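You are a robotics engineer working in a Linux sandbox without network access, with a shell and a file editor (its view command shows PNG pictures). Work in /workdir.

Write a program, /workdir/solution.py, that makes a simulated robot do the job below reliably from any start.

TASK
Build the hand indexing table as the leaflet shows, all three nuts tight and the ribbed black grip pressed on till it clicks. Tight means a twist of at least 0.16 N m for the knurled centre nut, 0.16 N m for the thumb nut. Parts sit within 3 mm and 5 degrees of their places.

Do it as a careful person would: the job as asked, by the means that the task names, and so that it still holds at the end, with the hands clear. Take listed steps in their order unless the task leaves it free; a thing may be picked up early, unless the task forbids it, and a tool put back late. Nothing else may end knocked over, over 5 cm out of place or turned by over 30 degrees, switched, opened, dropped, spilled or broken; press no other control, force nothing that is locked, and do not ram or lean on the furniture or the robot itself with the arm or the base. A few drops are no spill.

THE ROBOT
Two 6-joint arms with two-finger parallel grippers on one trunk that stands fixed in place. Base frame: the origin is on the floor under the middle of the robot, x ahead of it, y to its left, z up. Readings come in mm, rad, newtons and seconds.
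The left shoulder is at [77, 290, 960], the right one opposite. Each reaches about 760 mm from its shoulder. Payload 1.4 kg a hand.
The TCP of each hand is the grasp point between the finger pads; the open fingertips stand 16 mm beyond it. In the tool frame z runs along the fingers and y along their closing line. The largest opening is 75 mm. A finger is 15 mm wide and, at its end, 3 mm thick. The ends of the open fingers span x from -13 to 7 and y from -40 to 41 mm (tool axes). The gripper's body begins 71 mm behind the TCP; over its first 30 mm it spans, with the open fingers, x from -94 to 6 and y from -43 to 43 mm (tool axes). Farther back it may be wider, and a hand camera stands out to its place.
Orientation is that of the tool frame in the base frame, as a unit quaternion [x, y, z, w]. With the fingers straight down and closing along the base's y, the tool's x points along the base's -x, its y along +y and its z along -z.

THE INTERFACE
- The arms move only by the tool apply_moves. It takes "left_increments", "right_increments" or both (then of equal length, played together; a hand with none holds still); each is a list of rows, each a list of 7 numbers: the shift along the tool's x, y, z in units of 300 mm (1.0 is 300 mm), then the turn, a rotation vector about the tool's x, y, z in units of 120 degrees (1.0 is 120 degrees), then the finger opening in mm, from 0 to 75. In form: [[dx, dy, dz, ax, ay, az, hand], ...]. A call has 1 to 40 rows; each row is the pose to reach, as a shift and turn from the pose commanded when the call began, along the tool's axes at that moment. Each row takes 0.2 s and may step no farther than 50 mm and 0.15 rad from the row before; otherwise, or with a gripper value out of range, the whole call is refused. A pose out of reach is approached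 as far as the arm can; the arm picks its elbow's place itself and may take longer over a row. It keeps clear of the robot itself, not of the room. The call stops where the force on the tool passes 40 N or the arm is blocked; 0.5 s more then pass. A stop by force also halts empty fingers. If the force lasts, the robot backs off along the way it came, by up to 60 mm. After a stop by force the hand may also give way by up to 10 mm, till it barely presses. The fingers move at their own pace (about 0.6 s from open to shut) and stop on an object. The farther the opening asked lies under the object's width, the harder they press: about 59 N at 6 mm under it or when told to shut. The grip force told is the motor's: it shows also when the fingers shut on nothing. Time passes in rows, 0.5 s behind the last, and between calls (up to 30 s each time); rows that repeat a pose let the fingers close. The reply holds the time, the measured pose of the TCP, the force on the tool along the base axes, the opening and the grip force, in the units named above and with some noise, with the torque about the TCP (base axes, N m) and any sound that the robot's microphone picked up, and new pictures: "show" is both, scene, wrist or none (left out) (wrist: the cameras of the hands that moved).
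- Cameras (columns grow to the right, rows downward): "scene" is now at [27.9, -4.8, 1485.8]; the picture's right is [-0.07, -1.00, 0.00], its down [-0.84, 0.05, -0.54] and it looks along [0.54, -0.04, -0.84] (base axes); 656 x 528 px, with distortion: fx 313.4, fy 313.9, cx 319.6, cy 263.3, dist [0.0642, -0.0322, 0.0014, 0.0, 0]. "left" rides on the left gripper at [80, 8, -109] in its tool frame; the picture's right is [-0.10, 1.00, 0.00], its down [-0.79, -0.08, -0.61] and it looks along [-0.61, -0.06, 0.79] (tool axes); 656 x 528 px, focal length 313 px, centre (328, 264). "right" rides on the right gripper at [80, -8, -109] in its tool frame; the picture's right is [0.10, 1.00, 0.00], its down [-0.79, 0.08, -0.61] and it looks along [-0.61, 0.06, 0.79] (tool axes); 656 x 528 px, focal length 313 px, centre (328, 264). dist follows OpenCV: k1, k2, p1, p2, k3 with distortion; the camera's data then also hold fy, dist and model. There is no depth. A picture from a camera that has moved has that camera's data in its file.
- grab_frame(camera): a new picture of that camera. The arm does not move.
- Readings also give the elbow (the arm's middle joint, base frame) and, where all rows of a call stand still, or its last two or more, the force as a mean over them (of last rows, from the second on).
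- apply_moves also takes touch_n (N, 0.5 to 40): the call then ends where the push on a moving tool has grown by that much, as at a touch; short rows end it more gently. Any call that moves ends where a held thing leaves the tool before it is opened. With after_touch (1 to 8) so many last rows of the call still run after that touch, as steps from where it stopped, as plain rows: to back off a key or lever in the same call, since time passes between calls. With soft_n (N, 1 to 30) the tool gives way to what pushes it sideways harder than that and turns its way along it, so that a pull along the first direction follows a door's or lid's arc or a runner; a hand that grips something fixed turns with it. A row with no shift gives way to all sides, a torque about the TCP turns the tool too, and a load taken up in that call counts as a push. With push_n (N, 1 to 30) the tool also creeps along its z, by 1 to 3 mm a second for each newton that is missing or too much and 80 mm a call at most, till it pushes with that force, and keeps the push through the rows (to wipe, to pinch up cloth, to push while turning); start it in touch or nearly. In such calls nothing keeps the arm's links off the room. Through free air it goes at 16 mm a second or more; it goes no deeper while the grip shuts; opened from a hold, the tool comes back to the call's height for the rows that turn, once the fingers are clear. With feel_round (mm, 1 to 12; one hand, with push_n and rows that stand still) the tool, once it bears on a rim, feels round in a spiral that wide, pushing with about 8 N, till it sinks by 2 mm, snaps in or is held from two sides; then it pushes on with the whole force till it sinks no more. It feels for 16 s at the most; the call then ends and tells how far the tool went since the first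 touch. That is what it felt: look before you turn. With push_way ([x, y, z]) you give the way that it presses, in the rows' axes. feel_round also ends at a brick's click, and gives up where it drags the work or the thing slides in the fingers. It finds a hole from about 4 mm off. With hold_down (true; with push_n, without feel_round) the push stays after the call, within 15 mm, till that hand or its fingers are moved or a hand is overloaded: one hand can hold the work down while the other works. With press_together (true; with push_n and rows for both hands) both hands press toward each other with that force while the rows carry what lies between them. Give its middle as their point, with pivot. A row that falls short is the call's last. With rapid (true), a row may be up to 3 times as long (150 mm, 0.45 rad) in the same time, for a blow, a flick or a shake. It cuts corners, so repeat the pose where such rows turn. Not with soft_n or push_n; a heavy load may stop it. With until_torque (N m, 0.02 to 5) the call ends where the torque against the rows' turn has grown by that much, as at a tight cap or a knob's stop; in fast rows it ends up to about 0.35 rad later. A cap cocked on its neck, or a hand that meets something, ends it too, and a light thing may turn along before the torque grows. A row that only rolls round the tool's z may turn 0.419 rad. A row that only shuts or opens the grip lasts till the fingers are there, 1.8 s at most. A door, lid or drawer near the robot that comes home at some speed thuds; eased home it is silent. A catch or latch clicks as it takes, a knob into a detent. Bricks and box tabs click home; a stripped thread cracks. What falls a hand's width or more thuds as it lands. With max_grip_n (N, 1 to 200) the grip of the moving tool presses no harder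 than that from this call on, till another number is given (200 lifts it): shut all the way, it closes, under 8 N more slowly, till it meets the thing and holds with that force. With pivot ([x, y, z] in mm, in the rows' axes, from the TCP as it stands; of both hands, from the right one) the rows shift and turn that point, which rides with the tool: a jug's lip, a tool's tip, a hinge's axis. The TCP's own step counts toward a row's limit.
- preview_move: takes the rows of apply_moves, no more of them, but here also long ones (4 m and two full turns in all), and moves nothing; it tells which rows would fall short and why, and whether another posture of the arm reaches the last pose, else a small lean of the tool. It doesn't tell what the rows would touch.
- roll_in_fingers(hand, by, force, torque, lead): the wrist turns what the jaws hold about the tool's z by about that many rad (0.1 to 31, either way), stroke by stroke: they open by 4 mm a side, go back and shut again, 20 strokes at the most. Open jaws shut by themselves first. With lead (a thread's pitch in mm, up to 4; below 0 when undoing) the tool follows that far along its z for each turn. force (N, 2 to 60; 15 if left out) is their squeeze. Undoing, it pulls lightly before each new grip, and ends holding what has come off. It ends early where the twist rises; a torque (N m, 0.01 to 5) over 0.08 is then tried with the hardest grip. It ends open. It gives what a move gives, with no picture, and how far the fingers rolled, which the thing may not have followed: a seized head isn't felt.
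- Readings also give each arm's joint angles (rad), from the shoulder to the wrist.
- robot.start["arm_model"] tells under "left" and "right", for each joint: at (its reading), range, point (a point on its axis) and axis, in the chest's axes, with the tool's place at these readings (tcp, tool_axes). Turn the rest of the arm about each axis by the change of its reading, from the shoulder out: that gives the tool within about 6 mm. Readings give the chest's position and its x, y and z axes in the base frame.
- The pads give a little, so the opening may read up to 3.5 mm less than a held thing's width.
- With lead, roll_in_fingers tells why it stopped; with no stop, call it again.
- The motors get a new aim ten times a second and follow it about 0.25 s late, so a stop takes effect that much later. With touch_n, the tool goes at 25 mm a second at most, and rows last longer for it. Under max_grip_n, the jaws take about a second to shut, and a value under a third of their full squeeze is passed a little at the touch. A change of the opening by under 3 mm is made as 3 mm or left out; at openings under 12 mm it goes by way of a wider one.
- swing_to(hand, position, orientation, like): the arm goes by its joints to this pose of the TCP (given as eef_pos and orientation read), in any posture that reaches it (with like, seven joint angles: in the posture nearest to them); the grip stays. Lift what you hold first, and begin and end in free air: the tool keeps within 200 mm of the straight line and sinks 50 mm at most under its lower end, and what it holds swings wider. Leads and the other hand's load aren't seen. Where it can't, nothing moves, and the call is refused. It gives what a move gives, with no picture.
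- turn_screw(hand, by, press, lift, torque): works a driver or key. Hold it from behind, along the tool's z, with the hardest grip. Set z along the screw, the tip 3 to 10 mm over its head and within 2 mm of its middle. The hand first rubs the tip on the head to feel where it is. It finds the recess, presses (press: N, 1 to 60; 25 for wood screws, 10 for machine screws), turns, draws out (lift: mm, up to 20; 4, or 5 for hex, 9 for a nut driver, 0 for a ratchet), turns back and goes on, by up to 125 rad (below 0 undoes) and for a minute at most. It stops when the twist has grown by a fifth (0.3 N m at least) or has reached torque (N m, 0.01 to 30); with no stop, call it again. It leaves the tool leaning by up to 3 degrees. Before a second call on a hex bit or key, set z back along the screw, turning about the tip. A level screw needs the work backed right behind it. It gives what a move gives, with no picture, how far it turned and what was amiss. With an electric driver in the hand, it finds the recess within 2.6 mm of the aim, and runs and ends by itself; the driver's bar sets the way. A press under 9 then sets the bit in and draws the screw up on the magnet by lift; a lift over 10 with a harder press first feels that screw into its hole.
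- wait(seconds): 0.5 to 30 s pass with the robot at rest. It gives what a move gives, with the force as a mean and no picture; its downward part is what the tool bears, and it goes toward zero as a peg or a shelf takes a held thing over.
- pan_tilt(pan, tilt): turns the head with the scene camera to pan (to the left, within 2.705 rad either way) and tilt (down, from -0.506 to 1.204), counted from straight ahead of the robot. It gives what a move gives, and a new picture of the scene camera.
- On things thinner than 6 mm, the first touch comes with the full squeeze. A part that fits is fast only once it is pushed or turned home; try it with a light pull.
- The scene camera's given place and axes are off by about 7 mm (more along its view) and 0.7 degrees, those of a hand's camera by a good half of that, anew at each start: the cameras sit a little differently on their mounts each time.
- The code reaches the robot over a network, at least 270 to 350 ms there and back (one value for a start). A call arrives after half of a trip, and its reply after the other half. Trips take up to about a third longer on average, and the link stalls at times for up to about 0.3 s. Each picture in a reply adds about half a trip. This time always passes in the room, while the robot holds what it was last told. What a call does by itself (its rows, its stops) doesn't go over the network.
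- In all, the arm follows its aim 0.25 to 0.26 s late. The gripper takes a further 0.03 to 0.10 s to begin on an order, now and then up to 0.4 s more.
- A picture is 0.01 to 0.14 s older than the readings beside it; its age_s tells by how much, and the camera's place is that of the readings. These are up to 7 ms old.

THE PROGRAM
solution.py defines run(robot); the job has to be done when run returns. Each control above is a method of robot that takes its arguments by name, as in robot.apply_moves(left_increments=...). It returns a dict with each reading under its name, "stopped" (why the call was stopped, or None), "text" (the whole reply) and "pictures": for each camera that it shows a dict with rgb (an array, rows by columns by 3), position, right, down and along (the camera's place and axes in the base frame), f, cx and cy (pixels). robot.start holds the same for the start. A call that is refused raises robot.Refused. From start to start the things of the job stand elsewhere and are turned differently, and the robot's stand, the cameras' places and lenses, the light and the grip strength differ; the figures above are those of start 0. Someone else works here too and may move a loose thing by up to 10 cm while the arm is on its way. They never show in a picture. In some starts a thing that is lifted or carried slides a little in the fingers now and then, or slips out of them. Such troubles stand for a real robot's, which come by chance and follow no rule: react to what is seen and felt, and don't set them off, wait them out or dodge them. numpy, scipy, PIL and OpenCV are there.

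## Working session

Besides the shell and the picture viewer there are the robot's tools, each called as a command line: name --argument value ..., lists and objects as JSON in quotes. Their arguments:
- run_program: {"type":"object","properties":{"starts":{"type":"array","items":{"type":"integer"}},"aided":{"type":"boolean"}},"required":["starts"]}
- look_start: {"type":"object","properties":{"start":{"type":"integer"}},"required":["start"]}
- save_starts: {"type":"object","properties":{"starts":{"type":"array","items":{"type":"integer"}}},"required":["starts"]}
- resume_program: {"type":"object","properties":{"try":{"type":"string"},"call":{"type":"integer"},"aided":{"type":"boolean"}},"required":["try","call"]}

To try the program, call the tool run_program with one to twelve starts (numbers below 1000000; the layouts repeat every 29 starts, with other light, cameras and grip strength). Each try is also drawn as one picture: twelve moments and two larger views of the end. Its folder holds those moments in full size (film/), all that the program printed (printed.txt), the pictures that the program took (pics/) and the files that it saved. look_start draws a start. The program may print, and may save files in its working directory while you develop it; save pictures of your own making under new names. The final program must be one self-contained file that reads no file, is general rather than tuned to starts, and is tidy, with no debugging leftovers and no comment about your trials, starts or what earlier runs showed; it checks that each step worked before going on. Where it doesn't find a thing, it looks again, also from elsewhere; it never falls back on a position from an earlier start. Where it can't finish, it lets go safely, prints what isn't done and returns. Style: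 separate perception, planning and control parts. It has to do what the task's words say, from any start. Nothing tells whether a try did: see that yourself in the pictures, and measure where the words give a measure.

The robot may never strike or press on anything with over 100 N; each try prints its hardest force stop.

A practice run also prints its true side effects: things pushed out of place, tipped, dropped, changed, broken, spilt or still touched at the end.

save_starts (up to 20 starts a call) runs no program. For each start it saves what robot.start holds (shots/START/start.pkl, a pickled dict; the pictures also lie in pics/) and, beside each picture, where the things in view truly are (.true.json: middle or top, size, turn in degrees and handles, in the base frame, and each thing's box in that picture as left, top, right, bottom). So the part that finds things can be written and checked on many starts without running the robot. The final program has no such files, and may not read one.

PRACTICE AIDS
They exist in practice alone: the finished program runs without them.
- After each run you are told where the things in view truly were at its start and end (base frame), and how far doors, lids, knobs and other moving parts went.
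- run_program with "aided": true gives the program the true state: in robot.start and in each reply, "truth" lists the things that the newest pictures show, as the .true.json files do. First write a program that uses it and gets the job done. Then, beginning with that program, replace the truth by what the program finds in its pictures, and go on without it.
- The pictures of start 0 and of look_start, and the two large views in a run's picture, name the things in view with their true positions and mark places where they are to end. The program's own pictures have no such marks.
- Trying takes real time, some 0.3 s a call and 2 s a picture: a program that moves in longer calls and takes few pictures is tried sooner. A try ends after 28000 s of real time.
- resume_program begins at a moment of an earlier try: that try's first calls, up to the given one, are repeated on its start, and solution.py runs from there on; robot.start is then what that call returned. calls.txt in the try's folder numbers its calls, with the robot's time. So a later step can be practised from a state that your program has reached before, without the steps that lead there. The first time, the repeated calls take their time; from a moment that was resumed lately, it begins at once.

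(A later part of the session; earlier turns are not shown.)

View /workdir/m.png

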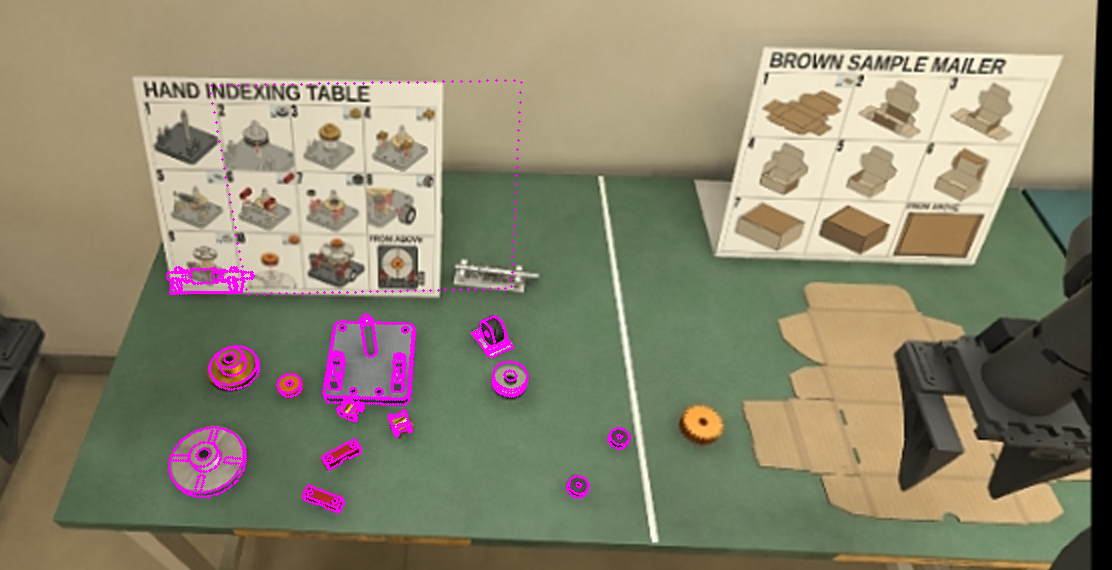

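```bash
cd /workdir && wc -l src/*.py dbg.py && cat mk.sh ed.py && cat src/a_geometry.py src/b_models.py src/c_vision.py
```

```text
  195 src/a_geometry.py
  149 src/b_models.py
  249 src/c_vision.py
   79 src/d_parts.py
  130 src/e_arm_model.py
  249 src/f_world.py
  233 src/g_planning.py
  167 src/h_control.py
  277 src/i_skills.py
  172 src/j_job.py
   94 dbg.py
 1994 total
#!/bin/bash
# mk.sh [try snapshot]
cd /workdir; cat src/*.py dbg.py $X > solution.py
if [ -n "$1" ]; then echo "RESUME='/workdir/runs/$1/snap$2.pkl'" >> solution.py; else echo "RESUME=None" >> solution.py; fi
python3 -m py_compile solution.py && echo built
def edit(name,*pairs):
    import glob
    p=glob.glob(f'/workdir/src/{name}*.py')[0];s=open(p).read()
    for a,b in zip(pairs[::2],pairs[1::2]):
        if isinstance(a,tuple):
            i=s.index(a[0]);j=s.index(a[1],i) if a[1] else len(s);s=s[:i]+b+s[j:]
        else:
            assert s.count(a)==1,(s.count(a),a);s=s.replace(a,b)
    open(p,'w').write(s)
from collections import Counter, namedtuple
from contextlib import suppress
from dataclasses import dataclass, field
from functools import cached_property, lru_cache
from itertools import islice

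import cv2
import numpy as np
from scipy.spatial import ConvexHull
from scipy.spatial.transform import Rotation

DEG = np.pi / 180
X, Y, Z = np.eye(3)


# ======================================================================================
# Geometry: poses are 4 x 4 matrices in mm; a twist is [shift, rotation vector]
# ======================================================================================

def unit(v):
    return v / np.maximum(np.linalg.norm(v, axis=-1, keepdims=True), 1e-12)


def rot(vector):
    vector = np.asarray(vector, float)
    return Rotation.from_rotvec(vector.reshape(-1, 3)).as_matrix().reshape(vector.shape + (3,))


def rotvec(R):
    return Rotation.from_matrix(R).as_rotvec()


def pose(p=(0, 0, 0), R=None):
    T = np.eye(4)
    T[:3, 3] = p
    if R is not None:
        T[:3, :3] = R
    return T


def flat(x, y, z, yaw=0.0):
    return pose((x, y, z), rot(Z * yaw))


def inv(T):
    return pose(-T[:3, :3].T @ T[:3, 3], T[:3, :3].T)


def carry(T, points):
    return np.asarray(points, float) @ T[:3, :3].T + T[:3, 3]


def shifted(T, by):
    return pose(by) @ T


def from_twist(twist):
    return pose(twist[:3], rot(twist[3:]))


def to_twist(T):
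    return np.r_[T[:3, 3], rotvec(T[:3, :3])]


def heading(T):
    return np.arctan2(T[1, 0], T[0, 0])


def wrap(angle, period=2 * np.pi):
    return (angle + period / 2) % period - period / 2


def spin(axis, angle, point=(0, 0, 0)):
    """The motion that turns about an axis through a point; angle may be an array."""
    R = rot(np.multiply.outer(angle, axis))
    T = np.tile(np.eye(4), R.shape[:-2] + (1, 1))
    T[..., :3, :3], T[..., :3, 3] = R, point - R @ np.asarray(point, float)
    return T


def angle_about(axis, a, b):
    """The turn about an axis that brings direction a nearest to b; all may be arrays."""
    return np.arctan2((axis * np.cross(a, b)).sum(-1), (a * b).sum(-1) - (axis * a).sum(-1) * (axis * b).sum(-1))


def apart(A, B):
    """The distance and the angle between two poses."""
    twist = to_twist(inv(A) @ B)
    return np.linalg.norm(twist[:3]), np.linalg.norm(twist[3:])


class Solid:
    """A convex body given by its corners, with its faces and points along its edges."""

    def __init__(self, corners, colour, sharp=25 * DEG, spacing=1.2):
        self.corners, self.colour = np.asarray(corners, float), colour
        hull = ConvexHull(self.corners)
        self.planes = np.unique(hull.equations.round(5), axis=0)
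        rows = []
        for face, (triangle, neighbours) in enumerate(zip(hull.simplices, hull.neighbors)):
            for k, other in enumerate(neighbours):
                n1, n2 = hull.equations[face, :3], hull.equations[other, :3]
                if other < face or n1 @ n2 > 0.99999:
                    continue
                a, b = self.corners[np.delete(triangle, k)]
                count = max(1, round(np.linalg.norm(b - a) / spacing))
                for s in (np.arange(count) + 0.5) / count:
                    rows.append(np.r_[a + s * (b - a), unit(b - a), n1, n2, n1 @ n2 < np.cos(sharp)])
        self.edges = np.array(rows)


def ring(radius, count=None):
    count = count or int(np.clip(4 * round(radius * 0.7), 16, 64))
    angles = (np.arange(count) + 0.5) * 2 * np.pi / count
    return radius / np.cos(np.pi / count) ** 0.8 * np.c_[np.cos(angles), np.sin(angles)]


def box(xs, ys, zs, colour):
    return Solid([(x, y, z) for x in xs for y in ys for z in zs], colour)


def rod(radius, span, colour, at=(0, 0), axis=2):
    """A cylinder along a coordinate axis; at gives its other two coordinates."""
    return Solid(np.vstack([np.insert(ring(radius) + at, axis, end, axis=1) for end in span]), colour)


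def hole(radius, centre, normal):
    """The rim of a round opening, as edge points."""
    normal = np.asarray(normal, float)
    u = unit(np.cross(normal, X if abs(normal[0]) < 0.9 else Y))
    spokes = unit(ring(radius, int(max(16, 5 * radius))) @ np.array([u, np.cross(normal, u)]))
    normals = np.tile(normal, (len(spokes), 1))
    return np.c_[centre + radius * spokes, np.cross(normal, spokes), normals, normals, np.ones(len(spokes))]


def line(a, b, normal, spacing=1.2):
    """A straight edge drawn on a face, as edge points."""
    a, b = np.asarray(a, float), np.asarray(b, float)
    count = max(1, round(np.linalg.norm(b - a) / spacing))
    return np.array([np.r_[a + s * (b - a), unit(b - a), normal, normal, 1] for s in (np.arange(count) + 0.5) / count])


class Shape:
    """A rigid thing made of convex solids; marks are further edges, plain solids show none."""

    def __init__(self, solids, marks=(), plain=()):
        self.solids = list(solids) + list(plain)
        self.planes = np.vstack([s.planes for s in self.solids])
        self.starts = np.cumsum([0] + [len(s.planes) for s in self.solids[:-1]])
        self.corners = np.vstack([s.corners for s in self.solids])
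        self.colours = np.array([s.colour for s in self.solids])
        edges = np.vstack([s.edges for s in solids] + list(marks) + [np.zeros((0, 13))])
        p, n1, n2 = edges[:, :3], edges[:, 6:9], edges[:, 9:12]
        a, b, c = (self.distance(p + 0.05 * d) < 0 for d in (n1 - n2, n2 - n1, n1 + n2))
        seam = (edges[:, 12] > 0) & (np.abs((n1 * n2).sum(1)) < 0.9) & (a.astype(int) + b + c != 0)
        seam &= ~(c & (a != b))
        self.edges = edges[~seam & (self.distance(p) > -0.15)]

    @cached_property
    def probes(self):
        """Points all over the shape's edges, about 3 mm apart."""
        points = np.vstack([self.corners] + [s.edges[:, :3] for s in self.solids])
        return points[np.unique((points / 3).round(), axis=0, return_index=True)[1]]

    @cached_property
    def bounds(self):
        return self.corners.min(0), self.corners.max(0)

    def distance(self, points):
        """About how far points lie outside the shape; negative inside."""
        heights = points @ self.planes[:, :3].T + self.planes[:, 3]
        return np.maximum.reduceat(heights, self.starts, axis=1).min(1)

    def cast(self, origin, rays):
        """For each ray the multiple of it at which it enters the shape, and the solid hit."""
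        slope = (rays @ self.planes[:, :3].T).astype(np.float32)
        slope[slope == 0] = 1e-9
        t = -(self.planes[:, :3] @ origin + self.planes[:, 3]).astype(np.float32) / slope
        enter = np.maximum.reduceat(np.where(slope < 0, t, -np.inf), self.starts, axis=1)
        leave = np.minimum.reduceat(np.where(slope > 0, t, np.inf), self.starts, axis=1)
        enter = np.where((enter < leave) & (enter > 0), enter, np.inf)
        return enter.min(1), enter.argmin(1)


def gap(a, place_a, b, place_b, enough=15.0):
    """About how far two shapes are apart, up to enough; negative where they overlap."""
    result = enough
    for shape, other, T in ((a, b, inv(place_a) @ place_b), (b, a, inv(place_b) @ place_a)):
        (low, high), hull = shape.bounds, carry(T, other.corners)
        if (hull.min(0) > high + enough).any() or (hull.max(0) < low - enough).any():
            return enough
        points = carry(T, other.probes)
        points = points[((points > low - result) & (points < high + result)).all(1)]
        result = shape.distance(points).min(initial=result)
    return result


# ======================================================================================
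# Models: each part's axes are those it has in the finished table. The table's own frame
# has its origin on the bench under the spindle, x away from the robot and z up.
# ======================================================================================

BENCH = 740.0
WORM_X, WORM_Z, PEDESTAL_Y, PIN_SPACING = -43.6, 36.6, 44.0, 17.0


def lathe(profile, colour, at=(0, 0), axis=2, sharp=25 * DEG):
    """A convex turned body from (radius, place along the axis) pairs."""
    count = len(ring(profile[0][0]))
    return Solid(np.vstack([np.insert(ring(r, count) + at, axis, h, axis=1) for r, h in profile]), colour, sharp)


def base_shape():
    def outline(inset, z):
        return [(x + (10 - inset) * np.cos(a), y + (10 - inset) * np.sin(a), z)
                for k, (x, y) in enumerate([(46, 50), (-70, 50), (-70, -50), (46, -50)])
                for a in (90 * k + np.arange(0, 91, 15)) * DEG]

    solids = [Solid(outline(0, 0) + outline(0, 12.5) + outline(1.5, 14), "grey"),
              rod(7.9, (14, 84.5), "light"), rod(3.9, (84.5, 93), "light")]
    for s in (1, -1):
        across = (s * PEDESTAL_Y - 6.9, s * PEDESTAL_Y + 6.9)
        solids += [lathe([(4.75, 14), (4.75, 14.5), (2.8, 16.3)], "dark", at, sharp=55 * DEG)
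                   for at in ((43, s * 47), (-69, s * 18))]
        solids += [box((WORM_X + t * 10.4, WORM_X + t * 23.9), across, (14, 36.6), "grey") for t in (1, -1)]
        solids += [box((WORM_X - 10.4, WORM_X + 10.4), across, (14, 23.3), "grey"),
                   rod(2.85, (36.6, 45.8), "light", (WORM_X + PIN_SPACING, s * PEDESTAL_Y)),
                   rod(2.9, (36.6, 58.1), "light", (WORM_X - PIN_SPACING, s * PEDESTAL_Y))]
    return Shape(solids)


def bearing_shape():
    return Shape([rod(23.8, (12.2, 17), "steel"), rod(23.8, (0, 4.8), "steel")],
                 [hole(8.1, 17 * Z, Z), hole(8.1, 0 * Z, -Z)], [rod(21.3, (4.8, 12.2), "dark")])


def wheel_shape():
    return Shape([rod(33.6, (0, 11.8), "brass"), rod(17.8, (11.8, 30), "brass")], [hole(8.1, 30 * Z, Z)])


def plate_shape():
    marks = [hole(8.3, 26 * Z, Z)]
    for k in range(4):
        slot = carry(flat(0, 0, 12, k * np.pi / 2), [(45, 3.75, 0), (24, 3.75, 0), (24, -3.75, 0), (45, -3.75, 0)])
        marks += [line(a, b, Z) for a, b in zip(slot, slot[1:])]
    return Shape([rod(47.55, (0, 12), "steel"), rod(17.8, (12, 26), "steel")], marks)


def nut_shape(radius, bore, colour):
    return Shape([rod(radius, (4, 14), colour)], [hole(bore, 14 * Z, Z)], [rod(radius - 3, (0, 4), colour)])


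def arch(radius, centre, side, up):
    """The half of a hole's rim that lies up (1) or down (-1) from its centre, on a face towards side * y."""
    rim = hole(radius, np.array(centre), side * Y)
    rim[:, 9:12] = -up * Z
    return rim[(rim[:, 2] - centre[2]) * up > 0]


def shell_shape():
    solids, marks = [], []
    for s in (1, -1):
        solids += [box((s * 6, s * 10.2), (-7.5, 7.5), (3.2, 16), "brass")]
        solids += [box((s * 6, s * 13.05), (t * 7.5, t * 11.25), (0, 16), "brass") for t in (1, -1)]
        marks += [arch(6, (0, s * 11.25, 16), s, -1), line((-6, s * 11.25, 0), (6, s * 11.25, 0), s * Y)]
    return Shape(solids, marks, [box((-6, 6), (-11.25, 11.25), (3.2, 10), "brass")])


def clamp_shape():
    legs = [box((s * 6, s * 23.95), (-6.9, 6.9), (0, 6), "red") for s in (1, -1)]
    holes = [hole(3.15, np.array([s * PIN_SPACING, 0, z]), n) for s in (1, -1) for z, n in ((15.4, Z), (0, -Z))]
    shape = Shape([box((-23.95, 23.95), (-6.9, 6.9), (6, 15.4), "red")] + legs, holes)
    notch = (np.abs(shape.edges[:, 0]) < 6.1) & (np.abs(shape.edges[:, 2] - 3.1) < 3)
    shape.edges = np.vstack([shape.edges[~notch]] + [arch(6, (0, s * 6.9, 0), s, 1) for s in (1, -1)])
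    return shape


def worm_solids():
    return [rod(r, span, "steel", axis=1) for r, span in
            ((5.95, (-61, 55.8)), (4.9, (-74.6, -61)), (10.7, (-17.8, 17.8)), (8.9, (-31.4, -26.9)),
             (8.9, (26.9, 31.4)))]


def cradle_solids():
    posts = [box((s * 6.5, s * 15.9), (t * 39.9, t * 47.9), (-16.3, 2.4), "light") for s in (1, -1) for t in (1, -1)]
    return [box((-20, 20), (-56, 56), (-16.7, -16.3), "light")] + posts


def grip_solids():
    return [lathe([(20, 11), (20, -8.6), (18.4, -10.2)], "dark", axis=1)]


def grip_marks():
    return [hole(4.4, 11 * Y, Y), hole(12.5, -10.2 * Y, -Y)]


def stand_solids():
    rails = [box((s * 13.6, s * 18.7), (-17.8, 17.8), (-20.6, -16.1), "light") for s in (1, -1)]
    return [box((-26, 26), (-20, 20), (-21, -20.6), "light")] + rails


def leaflet_shape():
    side = [(0, 0), (193, 0), (134, 265)]
    return Shape([Solid([(x, y, z) for x, z in side for y in (-210, 210)], "light", spacing=6)])


@lru_cache(maxsize=None)
def finger_shape(opening):
    """The two fingers at a whole number of millimetres apart, in the tool's frame."""
    # z, x at the camera's side, x at the back, y inside, y outside
    sections = [(15.5, 6, -6.5, 0, 2.8), (-5, 6, -24, 0.3, 6.5), (-11, 6, -30, 0.5, 7.6), (-50, 7, -78, 2.5, 24),
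                (-64, 7, -94, 3, 25.5)]
    return Shape([], plain=[
        Solid([(x, s * (y + opening / 2), c[0]) for c in pair for x in c[1:3] for y in c[3:]], "dark", spacing=3)
        for s in (1, -1) for pair in zip(sections, sections[1:])])


def wrist_shape():
    """The gripper's body, the wrist behind it, and the camera on its stalk."""
    boxes = [((-94, 9), (-46, 46), (-101, -61)), ((-84, -4), (-42, 42), (-215, -101)),
             ((-4, 80), (-14, 14), (-140, -108)), ((66, 106), (-28, 28), (-142, -100))]
    return Shape([], plain=[Solid([(x, y, z) for x in xs for y in ys for z in zs], "dark", spacing=4)
                            for xs, ys, zs in boxes])


@lru_cache(maxsize=None)
def hand_marks(opening):
    """The edges of the hand that its own camera sees."""
    lines = [([(5.44, -0.69, 15), (6.33, 2.36, 15), (5.84, 7.48, -11.3), (6.3, 23.6, -51.2)], X),
             ([(5.44, -0.69, 15), (8.86, 2.55, -50)], X),
             ([(-5.89, -0.08, 15), (-23.57, 0.31, -5), (-39.59, 1.63, -22)], -Y)]
    marks = [hole(1.08, np.array([2.13, y, -80.0]), -Z) for y in (-19.94, 0, 19.94)] * 3
    for flip in ([1, 1, 1], [1, -1, 1]):
        for points, normal in lines:
            points = (points + Y * opening / 2) * flip
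            marks += [line(a, b, normal * flip) for a, b in zip(points, points[1:])]
    return Shape([], marks, [box((-84, -4), (-42, 42), (-215, -150), "dark")])


BASE, LEAFLET, WRIST = base_shape(), leaflet_shape(), wrist_shape()
PALM = Shape([], plain=WRIST.solids[:2])
LEAFLET_FOOT = Shape([Solid([(x, y, z) for x, z in ((0, 0), (25, 0), (25, 50)) for y in (-210, 210)], "light")])
PLATFORM = Shape([], plain=[Solid([(x, y, z) for x in (-100, 173) for y in (-420, 420) for z in (700, 915)], "dark",
                                  spacing=8)])


# ======================================================================================
# Perception I: one picture. Colours tell roughly where a thing is, edges tell exactly.
# A "body" is a pair of a shape and its pose; here poses are in the camera's frame.
# ======================================================================================

COLOURS = ["bench", "light", "steel", "grey", "dark", "red", "brass", "orange"]
Fit = namedtuple("Fit", "T cov support count")


def ramp(value, low, high):
    return np.clip((value - low) / (high - low), 0, 1)


def root(cov):
    values, vectors = np.linalg.eigh(cov)
    return vectors * np.sqrt(np.maximum(values, 1e-12))


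class View:
    """A picture without distortion; T is the pose of its camera."""

    def __init__(self, picture):
        self.rgb, self.f = picture["rgb"], picture["f"]
        self.centre = np.array([picture["cx"], picture["cy"]]) - 0.5
        if picture.get("dist") is not None:
            given, ideal = (np.array([[self.f, 0, self.centre[0]], [0, fy, self.centre[1]], [0, 0, 1]])
                            for fy in (picture.get("fy", self.f), self.f))
            self.rgb = cv2.undistort(self.rgb, given, np.asarray(picture["dist"], float), None, ideal)
        axes = np.c_[picture["right"], picture["down"], picture["along"]]
        self.T = pose(picture["position"], Rotation.from_matrix(axes).as_matrix())
        self.size = np.array(self.rgb.shape[1::-1])
        self.image = cv2.GaussianBlur(np.sqrt(self.rgb.astype(np.float32) / 255 + 0.02), (0, 0), 0.6)

    def project(self, points):
        return points[..., :2] / np.maximum(points[..., 2:], 1) * self.f + self.centre

    def rays(self, pixels):
        return np.concatenate([(pixels - self.centre) / self.f, np.ones(pixels.shape[:-1] + (1,))], -1)

    def shows(self, pixels, border=3):
        return ((pixels > border) & (pixels < self.size - 1 - border)).all(-1)

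    @staticmethod
    def sample(image, pixels):
        pixels = pixels.astype(np.float32)
        return cv2.remap(image, pixels[..., 0], pixels[..., 1], cv2.INTER_LINEAR, borderMode=cv2.BORDER_REPLICATE)

    @cached_property
    def colours(self):
        """How well each pixel suits each of COLOURS, judged against the green bench near it."""
        r, g, b = cv2.split(np.log(cv2.GaussianBlur(self.rgb.astype(np.float32), (0, 0), 0.6) + 8))
        tones = np.dstack([r - g, b - g, g])
        lit = g > min(np.log(50), np.median(g))
        green = lit & (r - g < np.percentile((r - g)[lit], 2) + 0.09)
        sums = cv2.GaussianBlur(np.dstack([tones, np.ones_like(g)]) * green[..., None], (0, 0), 25)
        bench = (sums[..., :3] + 0.02 * np.median(tones[green], axis=0)) / (sums[..., 3:] + 0.02)
        redness, blueness, brightness = cv2.split((tones - bench).astype(np.float32))
        red = ramp(redness + 0.6 * blueness, 0.33, 0.48)
        warm = ramp(-blueness, 0.1, 0.25) * (1 - red)
        orange = ramp(redness - 0.75 + 0.58 * np.exp(1.4 * blueness), -0.04, 0.04)
        clipped = ramp(r, np.log(240), np.log(255))
        black = ramp(-brightness, 0.55, 0.85) * (1 - red)
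        neutral = ramp(redness, 0.06, 0.15) * (1 - warm) * (1 - red)
        light = neutral * ramp(brightness, -0.3, -0.05)
        dark = np.maximum(neutral * ramp(-brightness, 0.1, 0.35), black)
        glint = neutral * ramp(brightness, 0.15, 0.4)
        other = np.maximum.reduce([ramp(redness, 0.06, 0.15), warm, black])
        return np.dstack([1 - other, light, np.maximum(light, 0.4 * other * (1 - warm) * (1 - red)),
                          neutral * (0.5 + 0.5 * ramp(blueness, 0.08, 0.18)), dark, red,
                          np.maximum(warm * (1 - 0.5 * orange), 0.5 * glint), warm * (0.5 + 0.5 * np.maximum(orange, 0.8 * clipped))])

    @cached_property
    def edge_directions(self):
        """The picture's gradient directions, as doubled angles so that both polarities count."""
        image = cv2.GaussianBlur(self.image, (0, 0), 1.0)
        gx, gy = cv2.Sobel(image, -1, 1, 0) / 8, cv2.Sobel(image, -1, 0, 1) / 8
        xx, xy, yy = (gx * gx).sum(2), (gx * gy).sum(2), (gy * gy).sum(2)
        return cv2.GaussianBlur(np.dstack([xx - yy, 2 * xy]) / (xx + yy + 0.02 ** 2)[..., None], (0, 0), 1.2)

    def cover(self, bodies, grow=2):
        """The pixels that the bodies take up."""
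        mask = np.zeros(self.rgb.shape[:2], np.uint8)
        for shape, T in bodies:
            for solid in shape.solids:
                points = carry(T, solid.corners)
                if points[:, 2].max() > 20:
                    points[:, 2] = np.maximum(points[:, 2], 5)
                    cv2.fillConvexPoly(mask, cv2.convexHull(self.project(points).round().astype(np.int32)), 1)
        return cv2.dilate(mask, np.ones((2 * grow + 1,) * 2, np.uint8)) > 0


def template(view, shape, T):
    """Points on a body with the colour each should show, and points of the bench round it."""
    outline = view.project(carry(T, shape.corners))
    step = max(0.7, np.sqrt(cv2.contourArea(cv2.convexHull(outline.astype(np.float32))) / 130),
               np.sqrt(np.prod(np.ptp(outline, axis=0)) / 1200))
    blur = round(1.6 / step)
    low, high = outline.min(0) - (blur + 2.5) * step, outline.max(0) + (blur + 3) * step
    pixels = np.stack(np.meshgrid(*(np.arange(a, b, step) for a, b in zip(low, high))), -1)
    rays, back = view.rays(pixels).reshape(-1, 3), inv(T)
    depth, solid = shape.cast(back[:3, 3], rays @ back[:3, :3].T)
    inside = np.isfinite(depth)
    away = cv2.distanceTransform((~inside).reshape(pixels.shape[:2]).astype(np.uint8), cv2.DIST_L2, 3).ravel()
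    keep = inside | ((away > blur + 0.5) & (away < blur + 2.5))
    colour = np.where(inside, np.array([COLOURS.index(c) for c in shape.colours])[solid], 0)
    return (rays * np.where(inside, depth, T[2, 3])[:, None])[keep], colour[keep]


def likeness(view, points, colour, hidden):
    """How well a template, laid at each of several places, suits the picture: 0 to 1."""
    pixels = view.project(points)
    u, v = np.moveaxis(np.clip(pixels.round(), 0, view.size - 1).astype(int), -1, 0)
    seen = view.shows(pixels) & ~hidden[v, u]
    suits = view.colours[v, u, colour] * seen
    body, bench = colour > 0, colour == 0
    share = seen[..., body].sum(-1) / max(1, body.sum())
    within = suits[..., body].sum(-1) / (seen[..., body].sum(-1) + 1)
    around = (suits[..., bench].sum(-1) + 3) / (seen[..., bench].sum(-1) + 5)
    return within * around * ramp(share, 0.1, 0.7) * (0.8 + 0.2 * share)


def search(view, shape, rest, turns, low, high, hidden, count=4):
    """The best (likeness, pose in the room) of a shape that lies as in rest, within a rectangle."""
    corners = carry(rest, shape.corners)
    extent, middle = np.ptp(corners, axis=0), (corners.min(0) + corners.max(0)) / 2
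    step = np.clip(extent[:2].min() / 7, 2.5, 8)
    yaws = np.linspace(*turns, 1 + int(np.ptp(turns) * extent[:2].max() / (3 * step)))
    places = np.mgrid[low[0]:high[0]:step, low[1]:high[1]:step, 0:1].reshape(3, -1).T
    camera = inv(view.T)
    centres = carry(camera, places + middle * Z)
    pixels = view.project(centres)
    ahead = view.shows(pixels) & (centres[:, 2] > extent.max() / 2 + 30)
    places, pixels = places[ahead], pixels[ahead].astype(int)
    hint = view.colours[..., COLOURS.index(shape.colours[0])] * ~hidden
    places = places[cv2.blur(hint, (7, 7))[pixels[:, 1], pixels[:, 0]] > 0.2]
    scores, best_yaws = np.zeros(len(places)), np.zeros(len(places))
    cells = (places[:, :2] // 80) @ [1, 1000]
    for cell in np.unique(cells):
        group = np.flatnonzero(cells == cell)
        centre = places[group].mean(0)
        shifts = (places[group] - centre) @ camera[:3, :3].T
        for yaw in yaws:
            points, colour = template(view, shape, camera @ flat(*centre, yaw) @ pose(-middle * [1, 1, 0]) @ rest)
            score = likeness(view, points + shifts[:, None], colour, hidden)
            best_yaws[group] = np.where(score > scores[group], yaw, best_yaws[group])
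            scores[group] = np.maximum(score, scores[group])
            if score.max() < 0.1:
                break
    found = []
    while len(found) < count and scores.max(initial=0) > 0.15:
        k = scores.argmax()
        found.append((scores[k], flat(*places[k], best_yaws[k]) @ pose(-middle * [1, 1, 0]) @ rest))
        scores[np.linalg.norm(places - places[k], axis=1) < 0.6 * extent[:2].max()] = 0
    return found


def edge_normals(view, T, edges):
    along = unit(view.project(carry(T, edges[:, :3] + 0.05 * edges[:, 3:6])) - view.project(carry(T, edges[:, :3])))
    return np.c_[-along[:, 1], along[:, 0]]


def visible_edges(view, shape, T, others=()):
    """A body's creases and outlines that neither it nor the other bodies hide."""
    eye, edges = inv(T)[:3, 3], shape.edges
    a, b = ((edges[:, k:k + 3] * (eye - edges[:, :3])).sum(1) > 0 for k in (6, 9))
    edges = edges[(a != b) | (a & (edges[:, 12] > 0))]
    points = carry(T, edges[:, :3])
    keep = (points[:, 2] > 20) & view.shows(view.project(points))
    edges, points = edges[keep], points[keep]
    keep = shape.cast(eye, edges[:, :3] - eye)[0] > 1 - 1 / points[:, 2]
    edges, points = edges[keep], points[keep]
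    pixels, normals, depth = view.project(points), edge_normals(view, T, edges), points[:, 2:]
    keep = np.ones(len(edges), bool)
    for other, place in others:
        back = inv(place)
        for side in (-2, 2):
            rays = (view.rays(pixels + side * normals) * depth) @ back[:3, :3].T
            keep &= other.cast(back[:3, 3], rays)[0] > 1 - 1.5 / depth[:, 0]
    return edges[keep]


def edge_candidates(view, pixels, normals, reach):
    """Offsets and strengths of the four clearest picture edges across each model edge."""
    steps, along = np.arange(-reach - 1, reach + 1.01, 0.5), np.c_[normals[:, 1], -normals[:, 0]]
    at = pixels[:, None] + steps[:, None] * normals[:, None]
    a, b, c = (view.sample(view.image, at + k * along[:, None]) for k in (-1.2, 0, 1.2))
    mean = (a + b + c) / 3
    slope = np.linalg.norm(mean[:, 2:] - mean[:, :-2], axis=2)
    sideways = np.linalg.norm(a - c, axis=2)[:, 2:-2] / 2.4
    left, peak, right = slope[:, :-2], slope[:, 1:-1], slope[:, 2:]
    strength = (peak > left) * (peak >= right) * peak ** 4
    strength /= (peak ** 2 + 0.03 ** 2) * (peak ** 2 + 4 * sideways ** 2 + 1e-9)
    offset = steps[2:-2] + 0.25 * (left - right) / np.minimum(left - 2 * peak + right, -1e-6)
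    best = np.argsort(-strength, axis=1)[:, :4]
    strength = np.take_along_axis(strength, best, 1)
    return np.where(strength > 0, np.take_along_axis(offset, best, 1), 0), strength


def edge_motion(view, T, edges, normals):
    """Pixels that each edge moves across itself for a twist of the body."""
    points = carry(T, edges[:, :3])
    gain = (np.c_[normals, -(normals * points[:, :2]).sum(1) / points[:, 2]] * view.f / points[:, 2:]) @ T[:3, :3]
    return np.c_[gain, np.cross(edges[:, :3], gain)]


def slide(view, shape, T, cov, others, reach):
    """The pose moved to where its edges, slid over the picture by up to reach pixels, lie best."""
    edges = visible_edges(view, shape, T, others)
    if len(edges) < 8:
        return T
    edges = edges[::max(1, len(edges) // 250)]
    n, spread = edge_normals(view, T, edges), root(cov)
    shifts = np.mgrid[-reach:reach + 1:1.5, -reach:reach + 1:1.5].reshape(2, -1).T
    found = view.sample(view.edge_directions, view.project(carry(T, edges[:, :3]))[:, None] + shifts)
    agreement = found[..., 0] * (n[:, :1] ** 2 - n[:, 1:] ** 2) + found[..., 1] * 2 * n[:, :1] * n[:, 1:]
    J, weight = edge_motion(view, T, edges, n) @ spread, 10 / len(edges)
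    wanted = n @ shifts[agreement.mean(0).argmax()]
    return T @ from_twist(spread @ np.linalg.solve(np.eye(6) + weight * J.T @ J, weight * J.T @ wanted))


def fit_edges(view, shape, guess, cov, others=(), reaches=(8, 4, 2.5), start=None):
    """The likeliest pose of a body, given a guess with the covariance of its twist."""
    spread = root(cov)
    u = np.zeros(6) if start is None else np.linalg.solve(spread, to_twist(inv(guess) @ start))
    for reach in reaches:
        T = guess @ from_twist(spread @ u)
        edges = visible_edges(view, shape, T, others)
        if len(edges) < 12:
            return Fit(guess, cov, 0.0, 0)
        normals = edge_normals(view, T, edges)
        offset, strength = edge_candidates(view, view.project(carry(T, edges[:, :3])), normals, reach)
        J, change = edge_motion(view, T, edges, normals) @ spread, np.zeros(6)
        for sigma in np.geomspace(reach / 2, max(0.45, reach / 8), 10):
            weight = strength * np.exp(-0.5 * ((offset - (J @ change)[:, None]) / sigma) ** 2)
            weight /= (weight.sum(1, keepdims=True) + 0.25) * sigma ** 2 * (1 + len(edges) / 150)
            information = np.eye(6) + (J.T * weight.sum(1)) @ J
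            change = np.linalg.solve(information, J.T @ (weight * offset).sum(1) - u)
        u = u + change
    support = (strength * np.exp(-0.5 * ((offset - (J @ change)[:, None]) / 0.6) ** 2)).max(1).mean()
    return Fit(guess @ from_twist(spread @ u), spread @ np.linalg.solve(information, spread.T), support, len(edges))


def locate(view, shape, guess, cov, others=(), reach=12):
    """fit_edges from the guess itself and from the best slide of it; the better of the two."""
    starts = (None, slide(view, shape, guess, cov, others, reach))
    return max((fit_edges(view, shape, guess, cov, others, (6, 3.5, 2.5), start) for start in starts),
               key=lambda fit: fit.support)
```

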